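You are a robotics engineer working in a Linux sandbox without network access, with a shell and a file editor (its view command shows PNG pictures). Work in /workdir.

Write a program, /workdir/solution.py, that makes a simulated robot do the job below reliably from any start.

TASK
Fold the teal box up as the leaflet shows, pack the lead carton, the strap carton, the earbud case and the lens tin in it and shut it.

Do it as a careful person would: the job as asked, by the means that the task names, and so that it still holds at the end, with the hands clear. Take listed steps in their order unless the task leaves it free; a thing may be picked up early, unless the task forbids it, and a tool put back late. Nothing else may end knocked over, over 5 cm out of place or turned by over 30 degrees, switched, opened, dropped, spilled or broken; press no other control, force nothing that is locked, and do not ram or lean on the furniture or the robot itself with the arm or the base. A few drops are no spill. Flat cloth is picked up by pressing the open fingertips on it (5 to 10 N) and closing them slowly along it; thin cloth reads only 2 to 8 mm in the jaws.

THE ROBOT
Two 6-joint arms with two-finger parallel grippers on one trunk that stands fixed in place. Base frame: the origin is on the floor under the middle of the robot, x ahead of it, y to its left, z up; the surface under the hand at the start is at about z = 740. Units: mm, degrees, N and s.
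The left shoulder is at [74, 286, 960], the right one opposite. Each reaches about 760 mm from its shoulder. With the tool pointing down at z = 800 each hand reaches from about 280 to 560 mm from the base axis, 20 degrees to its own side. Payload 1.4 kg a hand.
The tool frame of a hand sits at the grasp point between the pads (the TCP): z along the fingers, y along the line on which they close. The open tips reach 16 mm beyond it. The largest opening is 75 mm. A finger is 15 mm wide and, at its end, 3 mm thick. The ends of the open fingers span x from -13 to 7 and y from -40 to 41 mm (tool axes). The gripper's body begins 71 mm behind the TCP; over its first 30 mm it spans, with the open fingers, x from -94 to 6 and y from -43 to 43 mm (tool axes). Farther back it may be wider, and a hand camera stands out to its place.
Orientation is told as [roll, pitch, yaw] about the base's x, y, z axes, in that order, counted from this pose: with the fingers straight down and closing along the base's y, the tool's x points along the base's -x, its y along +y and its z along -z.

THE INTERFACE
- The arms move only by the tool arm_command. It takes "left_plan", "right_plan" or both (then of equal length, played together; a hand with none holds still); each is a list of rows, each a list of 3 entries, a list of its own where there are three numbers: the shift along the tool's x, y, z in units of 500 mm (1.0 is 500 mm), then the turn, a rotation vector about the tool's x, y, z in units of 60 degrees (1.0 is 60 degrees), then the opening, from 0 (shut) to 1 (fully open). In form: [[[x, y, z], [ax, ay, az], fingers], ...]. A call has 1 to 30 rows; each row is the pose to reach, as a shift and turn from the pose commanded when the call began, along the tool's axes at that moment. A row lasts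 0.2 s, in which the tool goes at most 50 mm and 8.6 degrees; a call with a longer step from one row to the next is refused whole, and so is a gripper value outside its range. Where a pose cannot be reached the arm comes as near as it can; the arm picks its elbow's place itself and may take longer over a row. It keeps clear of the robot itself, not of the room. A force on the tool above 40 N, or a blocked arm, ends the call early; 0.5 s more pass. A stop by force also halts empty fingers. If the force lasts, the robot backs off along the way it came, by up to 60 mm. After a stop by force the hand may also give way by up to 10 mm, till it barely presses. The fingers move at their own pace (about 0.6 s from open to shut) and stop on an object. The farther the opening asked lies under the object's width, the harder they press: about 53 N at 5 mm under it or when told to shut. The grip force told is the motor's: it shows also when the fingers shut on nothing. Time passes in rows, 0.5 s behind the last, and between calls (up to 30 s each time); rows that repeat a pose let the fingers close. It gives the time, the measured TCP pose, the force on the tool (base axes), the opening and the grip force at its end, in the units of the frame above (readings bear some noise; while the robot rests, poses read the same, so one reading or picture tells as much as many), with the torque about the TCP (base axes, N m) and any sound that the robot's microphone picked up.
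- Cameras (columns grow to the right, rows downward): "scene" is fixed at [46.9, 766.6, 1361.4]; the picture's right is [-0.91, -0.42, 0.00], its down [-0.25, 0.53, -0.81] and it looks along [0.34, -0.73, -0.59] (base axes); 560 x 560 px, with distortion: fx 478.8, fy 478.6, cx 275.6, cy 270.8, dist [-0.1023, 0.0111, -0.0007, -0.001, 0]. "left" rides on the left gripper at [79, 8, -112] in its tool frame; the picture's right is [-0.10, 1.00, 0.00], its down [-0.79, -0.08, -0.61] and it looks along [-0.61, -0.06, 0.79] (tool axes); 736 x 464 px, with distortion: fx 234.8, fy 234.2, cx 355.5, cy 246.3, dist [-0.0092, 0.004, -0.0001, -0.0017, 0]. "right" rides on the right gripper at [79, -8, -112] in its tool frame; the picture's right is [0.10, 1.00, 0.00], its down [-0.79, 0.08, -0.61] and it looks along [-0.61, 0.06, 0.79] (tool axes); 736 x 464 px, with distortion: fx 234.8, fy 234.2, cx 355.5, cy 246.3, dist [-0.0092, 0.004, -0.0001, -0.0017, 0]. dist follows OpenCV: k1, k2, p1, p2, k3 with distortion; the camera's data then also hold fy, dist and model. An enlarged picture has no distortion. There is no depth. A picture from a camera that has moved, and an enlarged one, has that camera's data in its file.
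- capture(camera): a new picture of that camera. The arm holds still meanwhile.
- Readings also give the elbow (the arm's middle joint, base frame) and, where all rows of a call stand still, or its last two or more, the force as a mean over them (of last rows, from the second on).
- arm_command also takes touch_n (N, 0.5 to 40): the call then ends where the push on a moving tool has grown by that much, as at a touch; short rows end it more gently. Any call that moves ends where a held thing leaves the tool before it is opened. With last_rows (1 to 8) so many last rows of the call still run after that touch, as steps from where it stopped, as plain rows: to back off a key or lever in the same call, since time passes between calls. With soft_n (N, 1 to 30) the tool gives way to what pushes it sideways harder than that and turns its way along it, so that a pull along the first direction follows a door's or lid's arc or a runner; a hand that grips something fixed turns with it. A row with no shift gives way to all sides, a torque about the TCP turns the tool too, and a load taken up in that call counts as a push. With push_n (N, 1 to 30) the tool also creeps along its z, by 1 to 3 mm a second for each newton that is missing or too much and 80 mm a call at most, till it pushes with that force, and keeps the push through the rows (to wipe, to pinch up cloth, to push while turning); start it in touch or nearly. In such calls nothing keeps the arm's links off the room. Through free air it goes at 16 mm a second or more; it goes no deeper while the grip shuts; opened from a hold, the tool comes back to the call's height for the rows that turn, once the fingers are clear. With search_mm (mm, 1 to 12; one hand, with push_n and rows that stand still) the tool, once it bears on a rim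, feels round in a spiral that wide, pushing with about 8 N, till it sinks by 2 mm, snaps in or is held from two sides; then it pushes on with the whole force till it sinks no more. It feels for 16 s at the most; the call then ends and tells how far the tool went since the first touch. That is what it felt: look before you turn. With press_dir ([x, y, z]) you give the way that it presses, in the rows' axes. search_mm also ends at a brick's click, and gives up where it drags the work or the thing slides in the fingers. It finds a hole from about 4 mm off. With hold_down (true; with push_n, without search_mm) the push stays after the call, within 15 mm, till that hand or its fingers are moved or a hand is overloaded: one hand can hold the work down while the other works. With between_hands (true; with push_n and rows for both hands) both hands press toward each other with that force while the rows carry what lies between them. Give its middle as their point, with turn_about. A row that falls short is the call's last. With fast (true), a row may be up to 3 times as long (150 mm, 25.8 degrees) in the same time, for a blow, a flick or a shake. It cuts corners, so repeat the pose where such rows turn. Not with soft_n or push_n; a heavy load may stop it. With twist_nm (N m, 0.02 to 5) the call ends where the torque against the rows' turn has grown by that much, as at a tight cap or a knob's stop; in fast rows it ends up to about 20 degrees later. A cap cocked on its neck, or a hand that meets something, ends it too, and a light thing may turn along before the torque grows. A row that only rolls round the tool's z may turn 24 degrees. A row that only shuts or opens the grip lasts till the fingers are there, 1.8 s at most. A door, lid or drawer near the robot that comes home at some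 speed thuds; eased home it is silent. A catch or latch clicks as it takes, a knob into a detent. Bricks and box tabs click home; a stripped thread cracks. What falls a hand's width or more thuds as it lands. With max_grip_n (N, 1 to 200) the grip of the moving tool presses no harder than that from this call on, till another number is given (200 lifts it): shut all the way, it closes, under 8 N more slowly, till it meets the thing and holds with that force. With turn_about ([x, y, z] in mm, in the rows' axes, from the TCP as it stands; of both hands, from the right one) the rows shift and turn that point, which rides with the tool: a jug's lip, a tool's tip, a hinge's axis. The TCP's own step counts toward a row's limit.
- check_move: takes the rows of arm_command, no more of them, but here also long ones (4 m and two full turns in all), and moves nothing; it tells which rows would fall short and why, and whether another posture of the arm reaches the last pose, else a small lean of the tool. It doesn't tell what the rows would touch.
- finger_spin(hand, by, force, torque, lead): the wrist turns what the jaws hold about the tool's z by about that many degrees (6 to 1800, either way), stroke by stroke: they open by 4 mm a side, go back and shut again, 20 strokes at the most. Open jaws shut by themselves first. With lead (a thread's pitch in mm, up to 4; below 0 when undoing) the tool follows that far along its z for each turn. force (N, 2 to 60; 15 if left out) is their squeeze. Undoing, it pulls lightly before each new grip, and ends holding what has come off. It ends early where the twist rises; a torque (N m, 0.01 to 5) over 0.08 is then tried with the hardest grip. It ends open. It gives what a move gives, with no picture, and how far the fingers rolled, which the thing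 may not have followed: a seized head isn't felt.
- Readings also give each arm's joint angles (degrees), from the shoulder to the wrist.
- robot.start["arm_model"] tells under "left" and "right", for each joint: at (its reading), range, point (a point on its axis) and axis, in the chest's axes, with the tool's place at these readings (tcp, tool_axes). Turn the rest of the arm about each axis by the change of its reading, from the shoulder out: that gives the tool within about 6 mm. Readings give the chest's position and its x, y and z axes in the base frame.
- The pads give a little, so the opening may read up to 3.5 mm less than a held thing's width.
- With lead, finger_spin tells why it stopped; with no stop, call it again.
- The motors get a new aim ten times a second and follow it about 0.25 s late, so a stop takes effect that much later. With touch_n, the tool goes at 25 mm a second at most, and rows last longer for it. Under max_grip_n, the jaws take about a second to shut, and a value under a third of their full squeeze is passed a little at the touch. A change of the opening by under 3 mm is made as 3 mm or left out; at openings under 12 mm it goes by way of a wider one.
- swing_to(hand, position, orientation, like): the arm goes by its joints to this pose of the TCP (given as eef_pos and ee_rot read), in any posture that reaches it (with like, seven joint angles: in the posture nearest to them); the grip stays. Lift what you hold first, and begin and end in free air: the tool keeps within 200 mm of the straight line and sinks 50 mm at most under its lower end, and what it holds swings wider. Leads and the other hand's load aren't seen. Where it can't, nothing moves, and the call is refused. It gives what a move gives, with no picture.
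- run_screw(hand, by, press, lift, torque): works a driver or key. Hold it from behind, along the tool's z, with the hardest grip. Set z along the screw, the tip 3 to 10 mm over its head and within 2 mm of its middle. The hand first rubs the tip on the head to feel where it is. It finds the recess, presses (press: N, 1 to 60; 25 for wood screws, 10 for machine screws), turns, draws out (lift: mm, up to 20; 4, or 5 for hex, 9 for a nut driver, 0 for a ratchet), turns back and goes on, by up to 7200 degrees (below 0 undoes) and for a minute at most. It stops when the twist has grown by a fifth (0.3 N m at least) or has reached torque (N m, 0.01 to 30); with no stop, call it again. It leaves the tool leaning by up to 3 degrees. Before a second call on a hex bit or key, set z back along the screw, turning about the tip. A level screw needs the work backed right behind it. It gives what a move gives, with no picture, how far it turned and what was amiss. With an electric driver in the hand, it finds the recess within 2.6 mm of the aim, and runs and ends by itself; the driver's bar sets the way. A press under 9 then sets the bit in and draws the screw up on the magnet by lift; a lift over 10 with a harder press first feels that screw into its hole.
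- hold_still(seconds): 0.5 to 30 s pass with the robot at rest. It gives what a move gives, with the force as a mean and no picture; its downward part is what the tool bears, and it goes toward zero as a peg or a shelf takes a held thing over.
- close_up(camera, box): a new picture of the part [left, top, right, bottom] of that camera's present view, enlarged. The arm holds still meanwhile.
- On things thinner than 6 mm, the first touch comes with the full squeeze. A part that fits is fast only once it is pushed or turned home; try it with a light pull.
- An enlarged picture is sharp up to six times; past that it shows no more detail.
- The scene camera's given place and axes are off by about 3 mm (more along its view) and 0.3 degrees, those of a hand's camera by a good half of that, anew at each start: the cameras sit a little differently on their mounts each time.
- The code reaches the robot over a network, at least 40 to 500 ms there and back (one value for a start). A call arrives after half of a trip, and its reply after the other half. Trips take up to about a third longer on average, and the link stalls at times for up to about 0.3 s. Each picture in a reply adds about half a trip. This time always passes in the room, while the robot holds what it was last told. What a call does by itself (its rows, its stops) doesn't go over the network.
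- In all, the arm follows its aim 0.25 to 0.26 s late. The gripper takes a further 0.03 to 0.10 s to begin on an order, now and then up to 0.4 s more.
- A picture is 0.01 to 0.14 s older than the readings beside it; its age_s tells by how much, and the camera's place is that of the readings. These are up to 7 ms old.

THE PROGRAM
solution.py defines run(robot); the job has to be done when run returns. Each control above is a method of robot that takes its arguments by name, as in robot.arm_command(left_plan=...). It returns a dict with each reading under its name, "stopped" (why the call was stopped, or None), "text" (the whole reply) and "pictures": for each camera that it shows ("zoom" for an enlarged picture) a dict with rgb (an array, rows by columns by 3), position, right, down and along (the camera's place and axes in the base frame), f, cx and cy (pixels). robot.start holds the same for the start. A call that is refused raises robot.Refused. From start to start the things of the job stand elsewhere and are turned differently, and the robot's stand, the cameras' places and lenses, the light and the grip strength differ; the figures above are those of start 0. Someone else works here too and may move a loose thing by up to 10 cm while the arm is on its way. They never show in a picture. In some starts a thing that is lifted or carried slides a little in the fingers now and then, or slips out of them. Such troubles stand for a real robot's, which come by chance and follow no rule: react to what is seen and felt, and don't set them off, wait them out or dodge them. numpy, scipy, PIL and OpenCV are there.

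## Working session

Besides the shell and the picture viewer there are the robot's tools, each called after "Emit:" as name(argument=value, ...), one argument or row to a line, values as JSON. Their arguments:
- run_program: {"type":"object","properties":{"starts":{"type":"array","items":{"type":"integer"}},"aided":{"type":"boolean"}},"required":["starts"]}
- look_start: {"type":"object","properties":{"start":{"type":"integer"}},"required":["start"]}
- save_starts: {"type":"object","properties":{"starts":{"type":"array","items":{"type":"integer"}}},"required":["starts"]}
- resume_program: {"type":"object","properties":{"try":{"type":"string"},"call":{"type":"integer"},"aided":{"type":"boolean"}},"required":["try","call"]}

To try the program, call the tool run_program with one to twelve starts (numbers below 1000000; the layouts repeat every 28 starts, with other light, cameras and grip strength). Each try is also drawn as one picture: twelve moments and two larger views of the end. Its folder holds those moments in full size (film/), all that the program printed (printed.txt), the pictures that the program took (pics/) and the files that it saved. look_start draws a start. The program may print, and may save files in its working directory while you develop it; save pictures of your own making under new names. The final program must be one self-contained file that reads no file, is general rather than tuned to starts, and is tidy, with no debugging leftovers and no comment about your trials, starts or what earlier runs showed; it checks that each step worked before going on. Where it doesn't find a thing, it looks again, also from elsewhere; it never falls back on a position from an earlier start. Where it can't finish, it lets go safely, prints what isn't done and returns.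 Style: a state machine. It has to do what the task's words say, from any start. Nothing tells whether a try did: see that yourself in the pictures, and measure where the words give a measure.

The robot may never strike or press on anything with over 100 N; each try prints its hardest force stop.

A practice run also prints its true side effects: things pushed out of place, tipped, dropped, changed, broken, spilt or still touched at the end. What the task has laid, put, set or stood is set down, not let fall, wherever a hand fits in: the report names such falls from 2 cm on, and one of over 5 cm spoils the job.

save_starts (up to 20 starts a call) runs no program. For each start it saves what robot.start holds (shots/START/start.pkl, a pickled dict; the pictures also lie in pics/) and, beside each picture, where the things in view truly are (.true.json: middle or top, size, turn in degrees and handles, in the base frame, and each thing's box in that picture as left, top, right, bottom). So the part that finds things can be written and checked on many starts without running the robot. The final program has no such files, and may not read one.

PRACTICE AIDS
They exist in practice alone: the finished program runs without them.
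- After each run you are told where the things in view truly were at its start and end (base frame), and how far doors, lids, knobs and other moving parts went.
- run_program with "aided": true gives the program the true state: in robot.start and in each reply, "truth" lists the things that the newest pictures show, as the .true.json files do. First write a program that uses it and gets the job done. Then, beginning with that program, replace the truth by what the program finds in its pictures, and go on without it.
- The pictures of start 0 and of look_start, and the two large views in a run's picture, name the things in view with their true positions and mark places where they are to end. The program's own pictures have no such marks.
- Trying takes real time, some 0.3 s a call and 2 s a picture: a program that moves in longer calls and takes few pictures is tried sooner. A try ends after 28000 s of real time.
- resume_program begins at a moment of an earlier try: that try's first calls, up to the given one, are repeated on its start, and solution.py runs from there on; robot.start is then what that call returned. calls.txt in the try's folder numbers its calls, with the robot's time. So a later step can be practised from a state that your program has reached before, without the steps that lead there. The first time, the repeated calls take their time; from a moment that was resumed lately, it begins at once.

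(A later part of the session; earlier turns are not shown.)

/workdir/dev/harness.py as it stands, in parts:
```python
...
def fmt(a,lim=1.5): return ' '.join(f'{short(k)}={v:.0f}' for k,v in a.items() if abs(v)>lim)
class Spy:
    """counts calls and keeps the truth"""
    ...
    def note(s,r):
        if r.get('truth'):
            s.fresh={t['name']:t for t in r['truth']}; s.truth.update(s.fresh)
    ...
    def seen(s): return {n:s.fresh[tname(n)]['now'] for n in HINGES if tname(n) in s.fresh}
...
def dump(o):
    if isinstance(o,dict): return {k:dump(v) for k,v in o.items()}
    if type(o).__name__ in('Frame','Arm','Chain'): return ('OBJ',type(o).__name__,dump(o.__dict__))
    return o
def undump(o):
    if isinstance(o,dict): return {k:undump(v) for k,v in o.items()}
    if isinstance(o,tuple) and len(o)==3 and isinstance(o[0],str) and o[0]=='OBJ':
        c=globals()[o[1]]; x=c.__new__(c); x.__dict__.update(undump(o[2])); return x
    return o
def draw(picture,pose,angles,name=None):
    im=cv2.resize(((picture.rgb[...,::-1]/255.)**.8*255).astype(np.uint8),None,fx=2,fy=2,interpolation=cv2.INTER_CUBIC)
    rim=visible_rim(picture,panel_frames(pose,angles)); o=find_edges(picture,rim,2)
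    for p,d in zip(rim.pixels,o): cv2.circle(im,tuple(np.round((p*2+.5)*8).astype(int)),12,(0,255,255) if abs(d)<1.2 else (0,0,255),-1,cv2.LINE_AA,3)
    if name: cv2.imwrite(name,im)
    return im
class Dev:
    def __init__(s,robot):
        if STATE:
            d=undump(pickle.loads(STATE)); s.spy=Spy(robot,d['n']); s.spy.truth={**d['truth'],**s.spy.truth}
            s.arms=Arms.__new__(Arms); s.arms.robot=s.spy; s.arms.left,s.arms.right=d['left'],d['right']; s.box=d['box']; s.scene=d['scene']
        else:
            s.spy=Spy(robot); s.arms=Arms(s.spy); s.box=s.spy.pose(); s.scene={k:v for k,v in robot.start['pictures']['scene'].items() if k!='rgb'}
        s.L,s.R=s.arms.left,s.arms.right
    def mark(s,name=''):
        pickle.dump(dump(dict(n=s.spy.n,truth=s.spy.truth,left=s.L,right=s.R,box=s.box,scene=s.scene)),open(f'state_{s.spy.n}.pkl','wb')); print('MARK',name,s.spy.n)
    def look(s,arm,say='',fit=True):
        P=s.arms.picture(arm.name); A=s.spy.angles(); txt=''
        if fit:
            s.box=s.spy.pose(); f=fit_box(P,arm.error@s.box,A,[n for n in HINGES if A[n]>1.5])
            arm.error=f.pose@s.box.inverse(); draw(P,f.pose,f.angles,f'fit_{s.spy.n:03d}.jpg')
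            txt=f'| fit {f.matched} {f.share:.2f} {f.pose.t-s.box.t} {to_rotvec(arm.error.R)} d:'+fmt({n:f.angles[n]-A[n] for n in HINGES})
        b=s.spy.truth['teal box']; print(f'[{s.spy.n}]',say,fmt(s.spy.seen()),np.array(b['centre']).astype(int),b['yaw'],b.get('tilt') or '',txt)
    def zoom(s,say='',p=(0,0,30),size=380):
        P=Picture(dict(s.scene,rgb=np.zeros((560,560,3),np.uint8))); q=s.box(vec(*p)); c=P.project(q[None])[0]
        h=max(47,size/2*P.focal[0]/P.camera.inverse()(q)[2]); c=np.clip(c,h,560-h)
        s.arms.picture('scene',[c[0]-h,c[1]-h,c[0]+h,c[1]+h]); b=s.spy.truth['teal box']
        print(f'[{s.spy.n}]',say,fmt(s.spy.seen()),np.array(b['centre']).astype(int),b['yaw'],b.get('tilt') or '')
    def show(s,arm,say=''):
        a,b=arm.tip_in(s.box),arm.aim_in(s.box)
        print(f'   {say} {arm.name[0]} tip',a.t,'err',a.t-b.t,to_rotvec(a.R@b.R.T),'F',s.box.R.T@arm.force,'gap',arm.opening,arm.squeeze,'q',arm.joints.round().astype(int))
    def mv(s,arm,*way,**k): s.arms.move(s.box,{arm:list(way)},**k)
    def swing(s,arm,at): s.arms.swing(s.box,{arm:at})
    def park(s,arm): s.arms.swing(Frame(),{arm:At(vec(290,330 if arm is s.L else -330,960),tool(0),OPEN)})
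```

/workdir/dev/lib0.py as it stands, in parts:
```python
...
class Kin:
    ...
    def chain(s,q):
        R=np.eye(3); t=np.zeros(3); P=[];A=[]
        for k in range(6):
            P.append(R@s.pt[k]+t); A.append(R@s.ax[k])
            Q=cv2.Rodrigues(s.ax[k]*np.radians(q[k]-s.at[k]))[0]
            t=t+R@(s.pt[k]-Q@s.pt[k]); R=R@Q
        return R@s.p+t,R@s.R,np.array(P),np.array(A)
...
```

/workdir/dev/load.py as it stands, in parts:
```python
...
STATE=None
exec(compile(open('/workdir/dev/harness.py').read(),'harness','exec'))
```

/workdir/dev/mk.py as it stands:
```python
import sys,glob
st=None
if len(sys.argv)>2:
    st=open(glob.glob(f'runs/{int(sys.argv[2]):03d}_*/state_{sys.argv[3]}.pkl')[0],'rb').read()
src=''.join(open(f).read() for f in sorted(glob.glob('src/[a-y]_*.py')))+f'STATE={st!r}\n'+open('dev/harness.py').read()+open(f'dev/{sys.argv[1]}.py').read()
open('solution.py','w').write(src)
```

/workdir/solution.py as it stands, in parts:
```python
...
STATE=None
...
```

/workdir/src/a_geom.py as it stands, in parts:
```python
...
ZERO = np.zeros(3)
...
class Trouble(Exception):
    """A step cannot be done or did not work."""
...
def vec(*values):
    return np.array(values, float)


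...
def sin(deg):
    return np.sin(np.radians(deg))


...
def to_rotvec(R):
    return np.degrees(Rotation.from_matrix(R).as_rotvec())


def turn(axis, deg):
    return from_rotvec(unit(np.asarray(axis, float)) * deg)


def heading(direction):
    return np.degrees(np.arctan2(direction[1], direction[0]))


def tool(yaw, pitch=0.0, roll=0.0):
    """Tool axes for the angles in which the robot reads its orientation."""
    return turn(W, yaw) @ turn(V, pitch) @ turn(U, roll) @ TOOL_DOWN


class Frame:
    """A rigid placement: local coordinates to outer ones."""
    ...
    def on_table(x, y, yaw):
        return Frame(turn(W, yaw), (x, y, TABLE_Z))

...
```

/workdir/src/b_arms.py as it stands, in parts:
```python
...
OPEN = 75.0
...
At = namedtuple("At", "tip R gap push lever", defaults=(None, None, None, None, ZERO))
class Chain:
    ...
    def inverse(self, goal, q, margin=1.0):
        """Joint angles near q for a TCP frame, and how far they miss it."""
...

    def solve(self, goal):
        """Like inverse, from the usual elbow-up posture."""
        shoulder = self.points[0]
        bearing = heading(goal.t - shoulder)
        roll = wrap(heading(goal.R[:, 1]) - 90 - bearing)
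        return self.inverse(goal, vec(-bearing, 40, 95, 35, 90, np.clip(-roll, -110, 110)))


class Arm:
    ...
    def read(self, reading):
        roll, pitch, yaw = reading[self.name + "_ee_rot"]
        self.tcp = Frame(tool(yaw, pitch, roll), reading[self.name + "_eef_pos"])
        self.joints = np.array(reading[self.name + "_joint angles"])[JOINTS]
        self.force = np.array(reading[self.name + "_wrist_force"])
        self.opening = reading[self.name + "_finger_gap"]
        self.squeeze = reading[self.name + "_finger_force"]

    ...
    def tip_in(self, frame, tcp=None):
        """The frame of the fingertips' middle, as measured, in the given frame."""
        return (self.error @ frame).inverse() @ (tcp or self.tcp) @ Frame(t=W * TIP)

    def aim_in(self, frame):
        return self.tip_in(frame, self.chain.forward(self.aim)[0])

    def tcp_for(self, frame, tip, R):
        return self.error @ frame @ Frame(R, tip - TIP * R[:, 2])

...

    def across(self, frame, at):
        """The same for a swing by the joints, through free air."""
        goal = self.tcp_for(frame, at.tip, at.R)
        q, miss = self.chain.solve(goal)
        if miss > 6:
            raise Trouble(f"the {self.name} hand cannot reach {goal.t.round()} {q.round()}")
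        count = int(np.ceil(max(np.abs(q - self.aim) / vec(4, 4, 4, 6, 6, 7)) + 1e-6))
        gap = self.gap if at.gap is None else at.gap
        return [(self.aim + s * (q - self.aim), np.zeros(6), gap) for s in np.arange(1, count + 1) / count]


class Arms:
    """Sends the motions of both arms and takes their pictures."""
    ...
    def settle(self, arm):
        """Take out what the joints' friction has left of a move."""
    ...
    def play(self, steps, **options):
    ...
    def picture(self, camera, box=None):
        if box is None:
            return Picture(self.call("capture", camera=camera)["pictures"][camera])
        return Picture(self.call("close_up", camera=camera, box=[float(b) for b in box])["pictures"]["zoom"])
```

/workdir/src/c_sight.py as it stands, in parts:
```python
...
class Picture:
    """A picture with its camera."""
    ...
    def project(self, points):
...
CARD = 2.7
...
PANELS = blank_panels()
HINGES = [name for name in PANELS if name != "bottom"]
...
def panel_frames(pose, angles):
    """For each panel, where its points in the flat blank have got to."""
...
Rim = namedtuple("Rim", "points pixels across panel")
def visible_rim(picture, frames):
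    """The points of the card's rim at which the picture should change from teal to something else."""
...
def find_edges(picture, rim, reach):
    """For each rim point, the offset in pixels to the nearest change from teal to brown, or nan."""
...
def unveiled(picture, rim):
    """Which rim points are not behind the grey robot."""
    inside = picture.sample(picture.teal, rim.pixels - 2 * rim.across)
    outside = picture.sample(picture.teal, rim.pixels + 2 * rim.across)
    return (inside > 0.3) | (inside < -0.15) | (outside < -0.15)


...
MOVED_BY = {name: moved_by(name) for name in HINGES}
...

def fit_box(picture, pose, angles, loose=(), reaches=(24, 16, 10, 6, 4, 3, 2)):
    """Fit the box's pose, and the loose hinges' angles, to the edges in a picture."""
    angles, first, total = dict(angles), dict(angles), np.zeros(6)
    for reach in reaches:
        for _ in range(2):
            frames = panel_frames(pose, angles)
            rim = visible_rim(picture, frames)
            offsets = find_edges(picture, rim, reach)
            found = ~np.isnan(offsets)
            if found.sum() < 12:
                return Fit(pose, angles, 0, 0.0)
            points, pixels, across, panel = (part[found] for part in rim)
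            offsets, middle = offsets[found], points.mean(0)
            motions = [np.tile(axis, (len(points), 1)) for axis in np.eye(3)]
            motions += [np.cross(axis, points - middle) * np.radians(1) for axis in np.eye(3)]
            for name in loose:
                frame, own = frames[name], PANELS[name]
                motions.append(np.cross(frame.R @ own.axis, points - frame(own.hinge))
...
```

Emit:
run_program(
  starts=[26],
  aided=true,
)

```text
start 26: the program ran to its end; ended at 42 s after 35 calls; force stops 0; side effects: order box is still touched; picture: runs/034_start26/film.png
truly, at the start (base frame, mm): teal box middle [451.0, 101.0, 741.0], turned 1.0 degrees; lead carton middle [348.0, -240.0, 750.0], turned 31.0 degrees; teal box inside top [451.0, 102.0, 743.0], turned 1.0 degrees; strap carton middle [307.0, -84.0, 748.0], turned 18.0 degrees; earbud case middle [502.0, -375.0, 750.0], turned 60.0 degrees; lens tin middle [497.0, -198.0, 749.0], turned 52.0 degrees; teal box left front ear middle [331.0, -5.0, 741.0], turned to -0.0 degrees (shut 90.0, open 0.0); teal box left side middle [328.0, 98.0, 741.0], turned to 0.0 degrees (shut 90.0, open 0.0); teal box front wall middle [454.0, -3.0, 741.0], turned to -0.0 degrees (shut 90.0, open 0.0); teal box left back ear middle [326.0, 200.0, 741.0], turned to 0.0 degrees (shut 90.0, open 0.0); teal box wall top middle [455.0, -32.0, 741.0], turned to -0.0 degrees (shut 90.0, open 0.0); teal box inner wall middle [455.0, -62.0, 741.0], turned to -0.0 degrees (shut 90.0, open 0.0); teal box back wall middle [449.0, 204.0, 741.0], turned to -0.0 degrees (shut 90.0, open 0.0); yellow lead middle [337.0, -535.0, 742.0]; small yellow plug middle [457.0, -511.0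, 744.0], turned -90.0 degrees; teal box left lid wing middle [334.0, 302.0, 741.0], turned to 0.0 degrees (shut 90.0, open 0.0)
truly, at the end (base frame, mm): teal box middle [449.0, 100.0, 741.0], turned 1.0 degrees; lead carton middle [348.0, -240.0, 750.0], turned 31.0 degrees; teal box inside top [449.0, 102.0, 743.0], turned 1.0 degrees; strap carton middle [307.0, -84.0, 748.0], turned 18.0 degrees; earbud case middle [502.0, -375.0, 750.0], turned 60.0 degrees; teal box front wall middle [452.0, -3.0, 742.0], turned to 0.1 degrees (shut 90.0, open 0.0); teal box wall top middle [452.0, -33.0, 742.0], turned to -0.0 degrees (shut 90.0, open 0.0); teal box inner wall middle [453.0, -62.0, 742.0], turned to -0.0 degrees (shut 90.0, open 0.0); teal box left side middle [326.0, 97.0, 742.0], turned to 0.5 degrees (shut 90.0, open 0.0); teal box right front ear middle [574.0, 0.0, 742.0], turned to 0.0 degrees (shut 90.0, open 0.0); teal box right side middle [572.0, 103.0, 741.0], turned to 0.0 degrees (shut 90.0, open 0.0); teal box back wall middle [447.0, 203.0, 741.0], turned to 0.0 degrees (shut 90.0, open 0.0); teal box left back ear middle [324.0, 200.0, 742.0], turned to 0.0 degrees (shut 90.0, open 0.0); teal box left front ear middle [329.0, -5.0, 742.0], turned to -0.0 degrees (shut 90.0, open 0.0); teal box right back ear middle [570.0, 205.0, 742.0], turned to 0.0 degrees (shut 90.0, open 0.0); teal box lid middle [445.0, 301.0, 741.0], turned to -0.0 degrees (shut 90.0, open 0.0)
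truly, parts that move: teal box left front ear turns from 90 (shut) to 0 (open) degrees: -0 at the start, -0 to -0 on the way, -0 at the end; teal box left side turns from 90 (shut) to 0 (open) degrees: 0 at the start, 0 to 6.7 on the way, 0.5 at the end; teal box front wall turns from 90 (shut) to 0 (open) degrees: -0 at the start, -0 to 0.1 on the way, 0.1 at the end; teal box left back ear turns from 90 (shut) to 0 (open) degrees: 0 at the start, 0 to 0 on the way, 0 at the end; teal box wall top turns from 90 (shut) to 0 (open) degrees: -0 at the start, -0 to -0 on the way, -0 at the end; teal box inner wall turns from 90 (shut) to 0 (open) degrees: -0 at the start, -0 to -0 on the way, -0 at the end; teal box back wall turns from 90 (shut) to 0 (open) degrees: -0 at the start, -0 to 0.1 on the way, 0 at the end; teal box left lid wing turns from 90 (shut) to 0 (open) degrees: 0 at the start, 0 to 0 on the way, 0 at the end
[3] hover  [451 101 741] 1.0  | fit 159 0.80 [-2.4  6.3 -2.6] [0.1 1.2 0.5] d:
   down l tip [-120.     0.2    1.1] err [-3.1  0.2 -0.3] [-0.3  0.8 -0.3] F [-1.4 -0.6  6.4] gap 75.0 0.0 q [ 42  37 111  32  90 -47]
   press l tip [-119.    -0.1    0.7] err [-4.9 -0.1 -0.8] [ 0.2  1.2 -0.3] F [-3.   1.1 13.3] gap 68.8 0.0 q [ 42  37 110  33  90 -47]
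[9] sq  [450 100 741] 1.0  
    l tip [-117.8   -0.1    0.6] err [-2.  -0.1 -1.5] [ 0.4  0.2 -0.4] F [-2.9  0.8 14.6] gap 65.8 0.0 q [ 42  38 109  34  90 -47]
[11] roll LS=7 [450 100 741] 1.0  
    l tip [-117.2   -0.1    4.3] err [ 0.2 -0.1 -1.1] [ 0.2 -0.5 -0.4] F [-3.5  0.8 14.3] gap 64.0 7.0 q [ 40  40 104  41  86 -49]
[13] roll  [450 100 741] 1.0  
    l tip [-115.6   -0.9    8.8] err [ 2.9 -0.9 -0.4] [ 0.1 -0.8 -0.4] F [-2.4  0.6 13.9] gap 57.5 0.1 q [ 37  45  95  51  82 -52]
[15] roll  [450 100 741] 1.0  
    l tip [-112.7   -1.8   13.8] err [ 6.3 -1.8  0.8] [-0.1 -1.3 -0.3] F [-2.1  1.  13.7] gap 54.0 0.1 q [ 35  52  83  63  77 -56]
[17] roll  [450 100 741] 1.0  
    l tip [-110.6   -2.2   18. ] err [ 6.8 -2.2  1.6] [-0.4 -1.5 -0.2] F [-1.8  0.  15.4] gap 53.8 0.1 q [ 33  59  72  75  74 -60]
[19] back  [450 100 741] 1.0  
    l tip [-113.9   -3.2   13.5] err [ 5.4 -3.2  1. ] [-0.6 -1.1 -0.5] F [ 2.6 -1.4 13.8] gap 54.0 0.1 q [ 35  51  85  62  77 -56]
[21] rest  [449 100 741] 1.0  
MARK  21
[24] L  [449 100 741] 1.0  | fit 180 0.64 [-3.7  3.4 -5.3] [0.  1.4 0.5] d:
[25] H  [449 100 741] 1.0  | fit 266 0.76 [0.3 7.1 8.7] [ 2.  -0.4 -0. ] d:
[29] pre  [449 100 741] 1.0  
    l tip [-106.9   29.9   20.3] err [ 24.5 -12.1  13.2] [-2.1 -4.7 -0.4] F [-2.3  1.9 -0.3] gap 36.2 0.1 q [ 32  18 140   0  80 -57]
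MARK  29
[31] to 45  [449 100 741] 1.0  
    l tip [-85.6  27.1  61.9] err [ 31.5 -14.9  18.2] [-2.8 -6.8 -0.3] F [-1.2 -0.3 -2.5] gap 36.2 0.1 q [ 31  12 134   9  80 -58]
[33] to 70  [449 100 741] 1.0  
    l tip [-64.   30.4  74.6] err [ 34.5 -11.6  18.4] [-2.2 -7.4 -0.3] F [-2.7  1.2  0.2] gap 36.2 0.0 q [ 29  14 129  13  80 -60]
[35] to 85  [449 100 741] 1.0  
    l tip [-51.4  32.8  76.4] err [34.  -9.2 16.9] [-2.  -7.3 -0.5] F [-3.1  0.9  0.3] gap 36.2 0.1 q [ 27  15 126  15  80 -62]
MARK  35
```

```bash
cd /workdir; cat > dev/p4.py <<'E'
def pinch(G,arm,name,R,along,top=30,P=15,log=True,d1=3,L=None,hinge=None):
    p=PANELS[name]; L=L or p.length; hinge=p.hinge if hinge is None else hinge
    def at(a,g,d,dz=0,F=0,side=1):
        Q=turn(p.axis,a)@R; y=Q[:,1]*np.sign(Q[:,1]@p.outward)
        inner=hinge+p.axis*along-p.outward*d+W*(CARD/2+dz)
        return At(inner+y*g/2,Q,g,-W*F,-y*g/2*side)
    g0=min(75,L+24); d0=g0-L-7; g1=L+d1; d=(d0+d1)/2
    def rep(s):
        G.arms.picture(arm.name); print(f'{s}:{G.spy.seen().get(name,-99):.0f} g{arm.opening-L:.1f}/{arm.squeeze:.0f} F{arm.force[2]:.0f}',end=' | ')
    G.swing(arm,at(-3,g0,d0,45)); G.look(arm,'hover '+name)
    G.mv(arm,at(-3,g0,d0,9)); G.arms.settle(arm)
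    G.mv(arm,at(-3,g0,d0,0,F=8,side=0),at(-3,g0,d0,0,F=8,side=0),speed=4)
    G.mv(arm,at(-3,g1+4,d,0,F=8,side=0),at(-2,g1+4,d,0,F=P,side=.6),speed=4); rep('close')
    G.mv(arm,at(-2,g1,d,0,F=P,side=.6)); rep('sq')
    way=[at(a,g1,d,F=P) for a in np.linspace(0,top,4)]
    if log:
        for w in way: G.mv(arm,w,spin=3); rep('roll')
    else: G.mv(arm,*way,spin=3); rep('roll')
    G.mv(arm,at(top*.65,g1,d,F=P),spin=3); rep('back')
    G.mv(arm,at(top*.65,g1+6,d,F=8),at(top*.5,75,d,F=4),at(0,75,d,30),at(0,75,d,70),speed=12); rep('rest'); print()
E
(cat dev/p4.py; cat <<'E'
def run(robot):
    G=Dev(robot); L,R=G.L,G.R
    G.park(R)
    for arm,name,Q,al,k in ((L,'left side',tool(-90),0,{}),(L,'left wing',tool(-90),0,{}),(L,'flap',tool(0),0,{}),(L,'right wing',tool(-90,-10),0,{}),(L,'right side',tool(-90,-10),-30,{}),(R,'inner',tool(0),0,{})):
        if arm is R: G.park(L)
        try: pinch(G,arm,name,Q,al,**k)
        except Trouble as e: print(e); G.mv(arm,At(arm.aim_in(G.box).t+W*60,gap=75))
E
) > dev/e16.py; python3 dev/mk.py e16
```

```text
(no output)
```

Emit:
run_program(
  starts=[5],
  aided=true,
)

```text
start 5: the program ran to its end; ended at 124 s after 79 calls; force stops 0; side effects: none; picture: runs/035_start5/film.png
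truly, at the start (base frame, mm): teal box middle [412.0, 183.0, 742.0], turned -2.0 degrees; lead carton middle [335.0, -237.0, 750.0], turned 164.0 degrees; teal box inside top [412.0, 184.0, 743.0], turned -2.0 degrees; strap carton middle [438.0, -128.0, 748.0], turned 73.0 degrees; earbud case middle [516.0, -91.0, 750.0], turned -104.0 degrees; lens tin middle [583.0, -99.0, 749.0], turned 95.0 degrees; teal box left front ear middle [286.0, 83.0, 742.0], turned to -0.0 degrees (shut 90.0, open 0.0); teal box left side middle [288.0, 186.0, 742.0], turned to -0.0 degrees (shut 90.0, open 0.0); teal box front wall middle [409.0, 79.0, 742.0], turned to 0.0 degrees (shut 90.0, open 0.0); teal box wall top middle [408.0, 49.0, 742.0], turned to -0.0 degrees (shut 90.0, open 0.0); teal box inner wall middle [407.0, 20.0, 742.0], turned to 0.0 degrees (shut 90.0, open 0.0); teal box left back ear middle [291.0, 288.0, 742.0], turned to -0.0 degrees (shut 90.0, open 0.0); teal box back wall middle [414.0, 286.0, 742.0], turned to -0.1 degrees (shut 90.0, open 0.0); teal box right front ear middle [532.0, 77.0, 742.0], turned to -0.0 degrees (shut 90.0, open 0.0); teal box right side middle [535.0, 179.0, 742.0], turned to -0.0 degrees (shut 90.0, open 0.0); yellow lead middle [387.0, -385.0, 742.0]
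truly, at the end (base frame, mm): teal box middle [415.0, 178.0, 742.0], turned -2.0 degrees; lead carton middle [335.0, -237.0, 750.0], turned 164.0 degrees; teal box inside top [415.0, 180.0, 743.0], turned -2.0 degrees; strap carton middle [438.0, -128.0, 748.0], turned 73.0 degrees; earbud case middle [516.0, -91.0, 750.0], turned -104.0 degrees; lens tin middle [583.0, -99.0, 749.0], turned 95.0 degrees; teal box inner wall middle [410.0, 16.0, 743.0], turned to 1.0 degrees (shut 90.0, open 0.0); teal box wall top middle [411.0, 45.0, 742.0], turned to 1.3 degrees (shut 90.0, open 0.0); teal box front wall middle [412.0, 75.0, 742.0], turned to -0.0 degrees (shut 90.0, open 0.0); teal box right front ear middle [535.0, 72.0, 743.0], turned to 0.3 degrees (shut 90.0, open 0.0); teal box left front ear middle [289.0, 80.0, 742.0], turned to 0.3 degrees (shut 90.0, open 0.0); teal box right side middle [538.0, 175.0, 743.0], turned to 2.6 degrees (shut 90.0, open 0.0); teal box left side middle [292.0, 182.0, 742.0], turned to 0.1 degrees (shut 90.0, open 0.0); teal box left back ear middle [295.0, 285.0, 742.0], turned to 0.4 degrees (shut 90.0, open 0.0); teal box left lid wing middle [309.0, 386.0, 742.0], turned to 0.3 degrees (shut 90.0, open 0.0); teal box back wall middle [418.0, 282.0, 741.0], turned to 0.0 degrees (shut 90.0, open 0.0)
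truly, parts that move: teal box left front ear turns from 90 (shut) to 0 (open) degrees: -0 at the start, -0 to 0.4 on the way, 0.3 at the end; teal box left side turns from 90 (shut) to 0 (open) degrees: -0 at the start, -0 to 14.3 on the way, 0.1 at the end; teal box front wall turns from 90 (shut) to 0 (open) degrees: 0 at the start, -0.1 to 0.6 on the way, -0 at the end; teal box wall top turns from 90 (shut) to 0 (open) degrees: -0 at the start, -0 to 1.7 on the way, 1.3 at the end; teal box inner wall turns from 90 (shut) to 0 (open) degrees: 0 at the start, 0 to 1 on the way, 1 at the end; teal box left back ear turns from 90 (shut) to 0 (open) degrees: -0 at the start, -0 to 0.5 on the way, 0.4 at the end; teal box back wall turns from 90 (shut) to 0 (open) degrees: -0.1 at the start, -0.1 to 0.1 on the way, 0 at the end; teal box right front ear turns from 90 (shut) to 0 (open) degrees: -0 at the start, -0 to 0.4 on the way, 0.3 at the end
[3] hover left side  [412 183 742] -2.0  | fit 160 0.94 [ 2.3 -0.9  9.2] [-0.2 -2.5  2.4] d:
close:2 g7.8/5 F13 | sq:3 g3.6/5 F14 | roll:5 g3.6/5 F14 | roll:14 g3.3/4 F12 | roll:0 g2.4/0 F11 | roll:0 g2.4/0 F11 | back:0 g2.4/0 F9 | rest:0 g22.8/0 F-2 | 
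the left hand cannot reach [300. 391. 805.] [-21. -16. 165.  25.  88. 117.]
[25] hover flap  [414 182 741] -2.0  | fit 204 0.81 [ 8.6 12.2 -9.9] [ 2.2 -0.8  2.5] d:
close:1 g7.6/6 F12 | sq:2 g3.4/4 F12 | roll:4 g3.1/4 F13 | roll:13 g3.1/2 F12 | roll:0 g2.2/0 F13 | roll:0 g1.9/0 F16 | back:0 g2.2/0 F11 | rest:0 g33.1/0 F-2 | 
the left hand cannot reach [530. 405. 801.] [-14.  31. 105.  44.  82. 117.]
[47] hover right side  [413 181 742] -2.0  | fit 193 0.71 [ 6.7 -5.4 -3.6] [ 1.1 -1.9  1.9] d:
close:0 g6.9/0 F12 | sq:1 g3.9/6 F14 | roll:3 g3.9/6 F13 | roll:14 g3.3/4 F15 | roll:3 g2.4/0 F15 | roll:3 g2.1/0 F16 | back:3 g2.4/0 F17 | rest:3 g23.1/0 F-1 | 
[69] hover inner RS=3 [416 180 742] -2.0  | fit 199 0.76 [-0.8  1.3 -2.9] [-1.2 -0.8  2.6] d:
close:0 g6.4/0 F15 | sq:0 g2.8/2 F17 | roll:1 g2.8/3 F15 | the right hand cannot reach [411.  24. 748.]
```

```bash
cd /workdir; cat > dev/p4.py <<'E'
def pinch(G,arm,name,R,along,top=27,P=25,N=13,log=True,d=12,L=None,hinge=None):
    p=PANELS[name]; L=L or p.length; hinge=p.hinge if hinge is None else hinge
    def at(a,g,d,dz=0,F=0,side=1,shut=False):
        Q=turn(p.axis,a)@R; y=Q[:,1]*np.sign(Q[:,1]@p.outward)
        inner=hinge+p.axis*along-p.outward*d+W*(CARD/2+dz)
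        return At(inner+y*g/2,Q,0 if shut else g,-W*F,-y*g/2*side)
    g0=min(75,L+24); d0=g0-L-7; g1=L+d
    def rep(s):
        G.arms.picture(arm.name); print(f'{s}:{G.spy.seen().get(name,-99):.0f} g{arm.opening-L:.1f}/{arm.squeeze:.0f} F{arm.force[2]:.0f}',end=' | ')
    G.swing(arm,at(-3,g0,d0,45)); G.look(arm,'hover '+name)
    G.mv(arm,at(-3,g0,d0,9)); G.arms.settle(arm)
    G.mv(arm,at(-3,g0,d0,0,F=8,side=0),at(-3,g0,d0,0,F=8,side=0),speed=4)
    G.mv(arm,at(-3,g1,d0,0,F=8,side=0),at(-2,g1,d0,0,F=P,side=.7),speed=4); rep('close')
    G.mv(arm,at(-2,g1,d0,0,F=P,side=.7,shut=True),max_grip_n=N); rep('sq')
    way=[at(a,g1,d0,F=P,shut=True) for a in np.linspace(0,top,4)]
    if log:
        for w in way: G.mv(arm,w,spin=2); rep('roll')
    else: G.mv(arm,*way,spin=2); rep('roll')
    G.mv(arm,at(top*.65,g1,d0,F=P,shut=True),spin=3); rep('back')
    G.mv(arm,at(top*.65,g0,d0,F=8),at(top*.5,g0,d0,F=4),at(0,g0,d0,30),at(0,g0,d0,70),speed=12,max_grip_n=200); rep('rest'); print()
E
(cat dev/p4.py; cat <<'E'
def run(robot):
    G=Dev(robot); L,R=G.L,G.R
    G.park(R)
    for arm,name,Q,al,k in ((L,'left side',tool(-90),0,{}),(L,'inner',tool(0),0,{}),(L,'right side',tool(-90,-10),-30,dict(log=False)),(L,'flap',tool(0),0,dict(log=False)),(L,'right wing',tool(90,10),0,dict(log=False))):
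        try: pinch(G,arm,name,Q,al,**k)
        except Trouble as e: print(e); G.mv(arm,At(arm.aim_in(G.box).t+W*60,gap=75,push=ZERO))
E
) > dev/e16.py; python3 dev/mk.py e16
```

```text
(no output)
```

Emit:
run_program(
  starts=[5],
  aided=true,
)

```text
start 5: the program ran to its end; ended at 176 s after 88 calls; force stops 0; side effects: none; picture: runs/036_start5/film.png
truly, at the start (base frame, mm): teal box middle [412.0, 183.0, 742.0], turned -2.0 degrees; lead carton middle [335.0, -237.0, 750.0], turned 164.0 degrees; teal box inside top [412.0, 184.0, 743.0], turned -2.0 degrees; strap carton middle [438.0, -128.0, 748.0], turned 73.0 degrees; earbud case middle [516.0, -91.0, 750.0], turned -104.0 degrees; lens tin middle [583.0, -99.0, 749.0], turned 95.0 degrees; teal box left front ear middle [286.0, 83.0, 742.0], turned to -0.0 degrees (shut 90.0, open 0.0); teal box left side middle [288.0, 186.0, 742.0], turned to -0.0 degrees (shut 90.0, open 0.0); teal box front wall middle [409.0, 79.0, 742.0], turned to 0.0 degrees (shut 90.0, open 0.0); teal box wall top middle [408.0, 49.0, 742.0], turned to -0.0 degrees (shut 90.0, open 0.0); teal box inner wall middle [407.0, 20.0, 742.0], turned to 0.0 degrees (shut 90.0, open 0.0); teal box left back ear middle [291.0, 288.0, 742.0], turned to -0.0 degrees (shut 90.0, open 0.0); teal box back wall middle [414.0, 286.0, 742.0], turned to -0.1 degrees (shut 90.0, open 0.0); teal box right front ear middle [532.0, 77.0, 742.0], turned to -0.0 degrees (shut 90.0, open 0.0); teal box right side middle [535.0, 179.0, 742.0], turned to -0.0 degrees (shut 90.0, open 0.0); yellow lead middle [387.0, -385.0, 742.0]
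truly, at the end (base frame, mm): teal box middle [410.0, 180.0, 742.0], turned -1.0 degrees; lead carton middle [335.0, -237.0, 750.0], turned 164.0 degrees; teal box inside top [410.0, 182.0, 743.0], turned -1.0 degrees; strap carton middle [438.0, -128.0, 748.0], turned 73.0 degrees; earbud case middle [516.0, -91.0, 750.0], turned -104.0 degrees; lens tin middle [583.0, -99.0, 749.0], turned 95.0 degrees; teal box right lid wing middle [527.0, 382.0, 747.0], turned to 16.9 degrees (shut 90.0, open 0.0); teal box lid middle [416.0, 382.0, 741.0], turned to 0.0 degrees (shut 90.0, open 0.0); teal box right back ear middle [536.0, 280.0, 744.0], turned to 0.1 degrees (shut 90.0, open 0.0); teal box lid flap middle [418.0, 474.0, 747.0], turned to 14.2 degrees (shut 90.0, open 0.0); teal box back wall middle [413.0, 284.0, 742.0], turned to -0.0 degrees (shut 90.0, open 0.0); teal box right side middle [533.0, 177.0, 744.0], turned to 4.3 degrees (shut 90.0, open 0.0); teal box left lid wing middle [303.0, 388.0, 742.0], turned to 0.2 degrees (shut 90.0, open 0.0); yellow lead middle [387.0, -385.0, 742.0]; teal box left back ear middle [290.0, 286.0, 746.0], turned to 0.0 degrees (shut 90.0, open 0.0); leaflet middle [796.0, 300.0, 873.0], turned -80.0 degrees
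truly, parts that move: teal box left front ear turns from 90 (shut) to 0 (open) degrees: -0 at the start, -0 to 0.3 on the way, 0.3 at the end; teal box left side turns from 90 (shut) to 0 (open) degrees: -0 at the start, -0 to 27.2 on the way, 9.8 at the end; teal box front wall turns from 90 (shut) to 0 (open) degrees: 0 at the start, -0.2 to 0.2 on the way, 0.1 at the end; teal box wall top turns from 90 (shut) to 0 (open) degrees: -0 at the start, -0 to 16.1 on the way, 2.5 at the end; teal box inner wall turns from 90 (shut) to 0 (open) degrees: 0 at the start, 0 to 17.1 on the way, 3.4 at the end; teal box left back ear turns from 90 (shut) to 0 (open) degrees: -0 at the start, -0 to 0.1 on the way, 0 at the end; teal box back wall turns from 90 (shut) to 0 (open) degrees: -0.1 at the start, -0.1 to 0.2 on the way, -0 at the end; teal box right front ear turns from 90 (shut) to 0 (open) degrees: -0 at the start, -0 to 0.3 on the way, 0.2 at the end
[3] hover left side  [412 183 742] -2.0  | fit 151 0.88 [ 2.2 -1.6  9.2] [-0.2 -2.6  2.4] d:
close:3 g13.5/6 F24 | sq:3 g13.2/16 F24 | roll:6 g12.9/15 F24 | roll:16 g12.3/11 F21 | roll:27 g10.2/9 F19 | roll:10 g-2.1/0 F19 | back:10 g-51.9/1 F13 | rest:10 g22.8/0 F-1 | 
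[24] hover inner LS=10 [407 181 741] -2.0  | fit 173 0.78 [-4.8 -9.8 -0.3] [-0.7 -2.5  2. ] d:
close:0 g12.1/0 F21 | sq:0 g6.4/16 F20 | roll:1 g6.4/15 F22 | roll:7 g5.8/13 F22 | roll:12 g5.2/9 F21 | roll:17 g3.4/9 F21 | back:13 g4.0/11 F23 | rest:3 g20.5/0 F-1 | 
[45] hover right side top=2 inner=3 LS=10 [407 182 742] -2.0  | fit 137 0.60 [ 6.2  0.7 -1. ] [ 0.2 -1.6  2.2] d:
close:0 g11.4/0 F20 | sq:0 g2.7/16 F22 | roll:4 g-16.2/0 F20 | back:4 g-51.9/46 F26 | rest:4 g23.1/0 F-1 | 
[60] hover flap LS=10 RS=4 [411 181 741] -2.0  | fit 195 0.82 [  8.8  13.3 -10.9] [ 2.5 -1.   2.6] d:LS=3
close:0 g11.5/0 F21 | sq:1 g9.4/16 F22 | roll:34 g6.4/8 F22 | back:22 g0.7/8 F21 | rest:14 g24.1/0 F-2 | 
[75] hover right wing flap=14 RS=4 [411 180 742] -2.0  | fit 141 0.84 [  7.9   2.1 -12.1] [ 2.6 -1.4  2.2] d:LS=4 RS=3
close:3 g12.7/2 F22 | sq:3 g12.4/16 F21 | roll:38 g7.6/8 F21 | back:25 g2.2/9 F22 | rest:17 g23.5/0 F-2 |
```

```bash
cd /workdir; python3 - <<'E'
s=open('src/c_sight.py').read()
s=s.replace('''def fit_box(picture, pose, angles, loose=(), reaches=(24, 16, 10, 6, 4, 3, 2)):
    """Fit the box's pose, and the loose hinges' angles, to the edges in a picture."""
    angles, first, total = dict(angles), dict(angles), np.zeros(6)
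''','''def fit_box(picture, pose, angles, loose=(), ignore=(), reaches=(24, 16, 10, 6, 4, 3, 2)):
    """Fit the box's pose, and the loose hinges' angles, to the edges in a picture."""
    angles, first, total = dict(angles), dict(angles), np.zeros(6)
    ignored = np.any([MOVED_BY[name] for name in ignore] + [np.zeros(len(PANELS), bool)], 0)
''')
s=s.replace('''            rim = visible_rim(picture, frames)
            offsets = find_edges(picture, rim, reach)
''','''            rim = visible_rim(picture, frames)
            rim = Rim(*(part[~ignored[rim.panel]] for part in rim))
            offsets = find_edges(picture, rim, reach)
''')
s=s.rstrip('\n')+'''


def agreement(picture, pose, angles, reach=3):
    """Rim points that the picture confirms, less those that it refutes."""
    rim = visible_rim(picture, panel_frames(pose, angles))
    closeness = np.nan_to_num(1 - (find_edges(picture, rim, reach) / (reach + 1)) ** 2)
    return closeness.sum() - 0.5 * ((closeness == 0) & unveiled(picture, rim)).sum()


def measure_box(picture, pose, angles, ranges):
    """Like fit_box, for hinges of which no more is known than a range of angles."""
    pose, angles = fit_box(picture, pose, angles, ignore=ranges).pose, dict(angles)
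    for name, (low, high) in ranges.items():
        expected = angles[name]
        angles[name] = max(np.arange(low, high + 1, 2.0), key=lambda angle: agreement(
            picture, pose, {**angles, name: angle}) - 0.03 * abs(angle - expected))
    return fit_box(picture, pose, angles, list(ranges), reaches=(4, 3, 2))


'''
open('src/c_sight.py','w').write(s)
E
cat > src/d_bench.py <<'E'
# ---------------------------------------------------------------- the bench

SPRING_BACK = 20.0      # degrees that a crease gives back
HOLD = 18.0             # N with which one hand holds the box down
CLEAR = 120.0           # height at which the fingertips pass over the walls
WORLD = Frame()


def leaning(camera_side, lean=0.0):
    """Fingers down, the camera on the given side, and the hand leaning to that side."""
    return tool(heading(camera_side) - 180, -lean)


def finger(tip, R, side, gap, push=ZERO):
    """The way point that puts the fingertip on the given side of the hand at tip."""
    half = R[:, 1] * np.sign(R[:, 1] @ side) * gap / 2
    return At(tip - half, R, gap, push, half)


class Bench:
    """The arms, and what is known of the box."""

    def __init__(self, robot):
        self.arms = Arms(robot)
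        self.left, self.right = self.arms.left, self.arms.right
        self.box = None
        self.angles = dict.fromkeys(HINGES, 0.0)
        self.box_touched = False

    @property
    def near(self):
        """The box's side that faces the robot."""
        return -U * np.sign(self.box.R[0, 0])

    def own_side(self, arm):
        return V * np.sign(self.box.R[1, 1]) * (1 if arm is self.left else -1)

    def hands_for(self, end):
        """The arm at that end of the box, and the other one."""
        return (self.left, self.right) if self.own_side(self.left) @ end > 0 else (self.right, self.left)

    def move(self, arm, *way, **options):
        self.arms.move(self.box, {arm: way}, **options)

    def tip(self, arm):
        return arm.aim_in(self.box).t

    def rise(self, arm, height=CLEAR):
        tip = self.tip(arm)
        self.move(arm, At(push=ZERO), At(tip + W * max(height - tip[2], 0)), speed=25)

    def travel(self, arm, at, height=CLEAR):
        """Up, over and down to a way point."""
        if self.tip(arm)[2] < height - 10:
            self.rise(arm, height)
        above = at.tip + W * max(height - at.tip[2], 0)
        steps = arm.across(self.box, at._replace(tip=above))
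        self.arms.play({arm: steps})
        if above[2] > at.tip[2]:
            self.move(arm, at)

    def park(self, arm):
        if self.tip(arm)[2] < CLEAR - 10:
            self.rise(arm)
        self.arms.swing(WORLD, {arm: At(vec(290, 330 if arm is self.left else -330, 960), tool(0), OPEN)})

    def choose(self, arm, plan, options):
        """The first option for which the arm reaches all of the plan's way points."""
        for option in options:
            if arm.reaches(self.box, plan(option)):
                return option
        raise Trouble(f"the {arm.name} hand cannot reach the box there")

    def look(self, arm, ranges={}):
        """Find the box, and the angles of the hinges given, in a picture of that hand."""
        fit = measure_box(self.arms.picture(arm.name), arm.error @ self.box, self.angles, ranges)
        if fit.matched < 40 or fit.share < 0.45:
            raise Trouble(f"the {arm.name} hand does not see the box as expected")
        if self.box_touched:
            seen = arm.error.inverse() @ fit.pose
            self.box, self.box_touched = Frame.on_table(*seen.t[:2], seen.yaw), False
        arm.error, self.angles = fit.pose @ self.box.inverse(), fit.angles
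        return fit

    def bear_down(self, arm, at, force):
        """Press with that force where the hand stands; the readings correct the first guess."""
        self.move(arm, at._replace(push=-W * force * 0.8), speed=4)
        force = force * 0.8 + np.clip(force - arm.force[2], -8, 8)
        self.move(arm, At(push=-W * force, lever=at.lever))
        self.box_touched = True
        return force

    def hold(self, arm, spot, height=CARD):
        """Hold the box down at a spot with both fingertips; returns the force told."""
        def way(lean):
            R = leaning(self.own_side(arm), lean)
            tip = spot + W * (height + 6 * sin(lean))
            return [At(tip - R[:, 2] * CLEAR, R, 50.0), At(tip + W * 12, R, 50.0), At(tip, R, 50.0)]

        above, over, down = way(self.choose(arm, way, (22, 27, 32)))
        self.travel(arm, above, 100)
        self.look(arm)
        self.move(arm, over)
        self.move(arm, down, speed=4)
        return self.bear_down(arm, down, HOLD)

    def against(self, arm, way, holder, force, **options):
        """Lead one hand along the way while the holder takes up its push."""
        counter = [At(push=-W * force - 0.5 * at.push * (1, 1, 0)) for at in way]
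        self.arms.move(self.box, {arm: way, holder: counter}, **options)
        self.box_touched = True


E
cat > src/e_folds.py <<'E'
# -------------------------------------------------------------------- folds

def pinch_up(bench, arm, name, along, camera_side):
    """Raise a flat flap's edge: one fingertip holds the card down, the other takes the edge up."""
    panel = PANELS[name]
    length, out = panel.length, panel.outward
    edge = (panel.hinge + panel.axis * along + out * length) * (1, 1, 0)
    wide = min(OPEN, length + 23)

    def outer(roll, gap, height=0.0, force=0.0, share=1.0):
        at = finger(edge + out * 7 + W * (height + 6 * sin(lean)), turn(panel.axis, roll) @ leaning(camera_side, lean),
                    out, gap, -W * force)
        return at._replace(lever=at.lever * share)

    def inner(roll, force, gap=length + 2, share=1.0):
        at = finger(edge - out * (length + 7) + W * (CARD + 6 * sin(lean)),
                    turn(panel.axis, roll) @ leaning(camera_side, lean), -out, length + 13, -W * force)
        return at._replace(gap=gap, lever=at.lever * share)

    for lean in (0, 6, 12, 18, 24):
        if arm.reaches(bench.box, [outer(-3, wide, 60), outer(-7, wide), inner(20, 0)]):
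            break
    top = bench.choose(arm, lambda roll: [inner(roll, 0)], (28, 24, 20))
    bench.travel(arm, outer(-3, wide, 60))
    bench.look(arm)
    bench.move(arm, outer(-3, wide, 9))
    bench.arms.settle(arm)
    bench.bear_down(arm, outer(-3, wide, share=0), 9)
    bench.move(arm, outer(-3, length + 7, force=9, share=0), outer(-7, length + 7, force=9),
               outer(-7, length + 16, force=9), outer(-2, length + 16, force=9, share=0))
    force = bench.bear_down(arm, inner(-2, 0, length + 16, 0.7), 24)
    bench.move(arm, *[inner(-2, force, share=0.7)] * 5, max_grip_n=13)
    note("squeeze", arm.opening - length, arm.squeeze, arm.force)
    bench.move(arm, inner(0, force), inner(top, force), spin=2)
    note("rolled", arm.opening - length, arm.squeeze, arm.force)
    bench.move(arm, inner(top - 8, force), inner(top - 8, 8, wide), inner(top - 12, 0, wide), spin=4, max_grip_n=200)
    bench.move(arm, outer(0, wide, 70))
    bench.angles[name] += 10


def wall_point(panel, angle, radius):
    """A point of a wall's outer face."""
    return panel.hinge + turn(panel.axis, angle) @ (panel.outward * radius - W * CARD / 2)


def push_wall(bench, name, top, holding):
    """Push a side wall up by its edge with one pad, while the other hand holds the box."""
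    panel, arm, start = PANELS[name], bench.left, bench.angles[name]
    side = bench.own_side(arm)
    depth = np.clip(wall_point(panel, start, panel.length)[2] - 3, 3, 20)

    def pad(angle, lean, force=1.0, back=0.0):
        tip = wall_point(panel, angle, panel.length) + side * 42 + panel.outward * back
        tip[2] -= np.interp(angle, (60, 90), (depth, 24))
        push = -panel.outward * np.interp(angle, (15, 45, 90), (8, 6, 5)) + W * np.interp(angle, (10, 40), (2, 0))
        return finger(tip, leaning(side, lean), panel.outward, 36, push * force)

    lean = bench.choose(arm, lambda lean: [pad(start, lean, 0, 8), pad(top, lean)], (16, 22, 28))
    ready = pad(start, lean, 0, 8)
    bench.travel(arm, ready._replace(tip=ready.tip + W * 50), 70)
    bench.look(arm)
    force = holding()
    bench.move(arm, ready._replace(tip=ready.tip + W * 8), ready, speed=10)
    way = [pad(start, lean)._replace(push=-panel.outward * 5)] + [pad(angle, lean) for angle in np.linspace(start, top, 9)]
    bench.against(arm, way, bench.right, force, speed=4)
    note("pushed", arm.tip_in(bench.box).t - bench.tip(arm), arm.force, arm.squeeze)
    if top < 80:
        back = [pad(angle, lean, share) for angle, share in ((top - 10, 0.5), (top - 25, 0))]
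        bench.against(arm, back + [pad(top - 25, lean, 0, 8)], bench.right, force, speed=5)
        bench.angles[name] = top - SPRING_BACK
    return lean


def gripped_wall(bench, name, angle, lean, gap=0.0, force=0.0):
    panel, side = PANELS[name], bench.own_side(bench.left)
    swing = turn(panel.axis, angle - 90)
    return At(panel.hinge + swing @ W * 28 + side * 42, swing @ leaning(side, lean), gap, -W * force)


E
python3 - <<'E'
s=open('/workdir/src/b_arms.py').read()
s=s.replace('''    def across(self''','''    def reaches(self, frame, way):
        """Whether all way points are in reach with some joint travel to spare."""
        return all(self.chain.solve(self.tcp_for(frame, at.tip, at.R), 5.0)[1] < 1 for at in way)

    def across(self''')
s=s.replace("def solve(self, goal):","def solve(self, goal, margin=1.0):").replace("np.clip(-roll, -110, 110)))","np.clip(-roll, -110, 110)), margin)")
open('/workdir/src/b_arms.py','w').write(s)
s=open('/workdir/dev/harness.py').read()
s=s[:s.index("class Dev:")]+'''def note(*a): print('    ',*[np.round(x,1) if not isinstance(x,str) else x for x in a])
class Dev(Bench):
    def __init__(s,robot):
        if STATE:
            d=undump(pickle.loads(STATE)); spy=Spy(robot,d.pop('n')); spy.truth={**d.pop('truth'),**spy.truth}
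            s.arms=Arms.__new__(Arms); s.arms.robot=spy; s.__dict__.update(d); s.arms.left,s.arms.right=s.left,s.right
        else:
            spy=Spy(robot); Bench.__init__(s,spy); s.box=spy.pose() if spy.truth else None; s.scene={k:v for k,v in robot.start['pictures']['scene'].items() if k!='rgb'}
        s.spy=spy; global DEV; DEV=s
    def mark(s,name=''):
        d={k:v for k,v in s.__dict__.items() if k not in('spy','arms')}
        pickle.dump(dump(dict(d,n=s.spy.n,truth=s.spy.truth)),open(f'state_{s.spy.n}.pkl','wb')); print('MARK',name,s.spy.n)
    def tell(s):
        b=s.spy.truth.get('teal box')
        return f"{fmt(s.spy.seen())} {np.array(b['centre']).astype(int)} {b['yaw']} {b.get('tilt') or ''}" if b else ''
    def look(s,arm,ranges={},**k):
        global measure_box
        real=measure_box; box={}
        def spy(P,*a):
            f=real(P,*a); box['f']=f; draw(P,f.pose,f.angles,f'fit_{s.spy.n:03d}.jpg')
            pickle.dump(dump((P.data,)+a+(s.spy.angles(),)),open(f'look_{s.spy.n:03d}.pkl','wb')); return f
        measure_box=spy
        try: return Bench.look(s,arm,ranges,**k)
        finally:
            measure_box=real; f=box.get('f')
            if f and (ranges or VERBOSE or f.share<.55): print(f'[{s.spy.n}] {arm.name[0]} {f.matched} {f.share:.2f}',fmt({n:f.angles[n] for n in ranges},-1),'| true',s.tell())
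    def peek(s,say='',arm=None):
        s.arms.picture((arm or s.left).name); print(f'[{s.spy.n}]',say,s.tell())
    def zoom(s,say='',p=(0,0,30),size=380):
        P=Picture(dict(s.scene,rgb=np.zeros((560,560,3),np.uint8))); q=s.box(vec(*p)); c=P.project(q[None])[0]
        h=max(47,size/2*P.focal[0]/P.camera.inverse()(q)[2]); c=np.clip(c,h,560-h)
        s.arms.picture('scene',[c[0]-h,c[1]-h,c[0]+h,c[1]+h]); print(f'[{s.spy.n}]',say,s.tell())
    def show(s,arm,say=''):
        a,b=arm.tip_in(s.box),arm.aim_in(s.box)
        print(f'   {say} {arm.name[0]} tip',a.t,'err',a.t-b.t,to_rotvec(a.R@b.R.T),'F',s.box.R.T@arm.force,'gap',arm.opening,arm.squeeze,'q',arm.joints.round().astype(int))
VERBOSE=False
_init=Picture.__init__
def _keep(s,data): _init(s,data); s.data=data
Picture.__init__=_keep
'''
open('/workdir/dev/harness.py','w').write(s)
E
cat > dev/e17.py <<'E'
def side(G,name,goal=None):
    L,R=G.left,G.right; p=PANELS[name]; sd=G.own_side(L)
    pinch_up(G,L,name,(sd@p.axis)*25,sd); G.look(L,{name:(0,40)}); G.mark()
    F=[]
    def holding():
        if not F: F.append(G.hold(R,-sd*48-p.outward*15))
        return F[0]
    push_wall(G,name,48,holding); G.look(L,{name:(0,60)})
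    lean=push_wall(G,name,88,holding); G.peek('pushed')
    G.against(L,[gripped_wall(G,name,88,lean)]*2,R,F[0]); G.peek('gripped'); G.show(L); G.park(R); G.mark()
    if goal is not None:
        at=gripped_wall(G,name,88,lean,force=2); G.box=goal; G.move(L,at,speed=12)
    G.move(L,*[gripped_wall(G,name,a,lean,force=3) for a in (90,100,110)],spin=4); G.peek('twisted'); G.show(L)
    G.move(L,gripped_wall(G,name,92,lean),gripped_wall(G,name,92,lean,30),spin=4); G.rise(L,100); G.angles[name]=90; G.box_touched=True; G.look(L,{name:(40,110)}); G.mark()
def run(robot):
    G=Dev(robot); G.park(G.right)
    side(G,'left side',Frame.on_table(400,110,0))
    side(G,'right side')
E
python3 dev/mk.py e17
```

```text
(no output)
```

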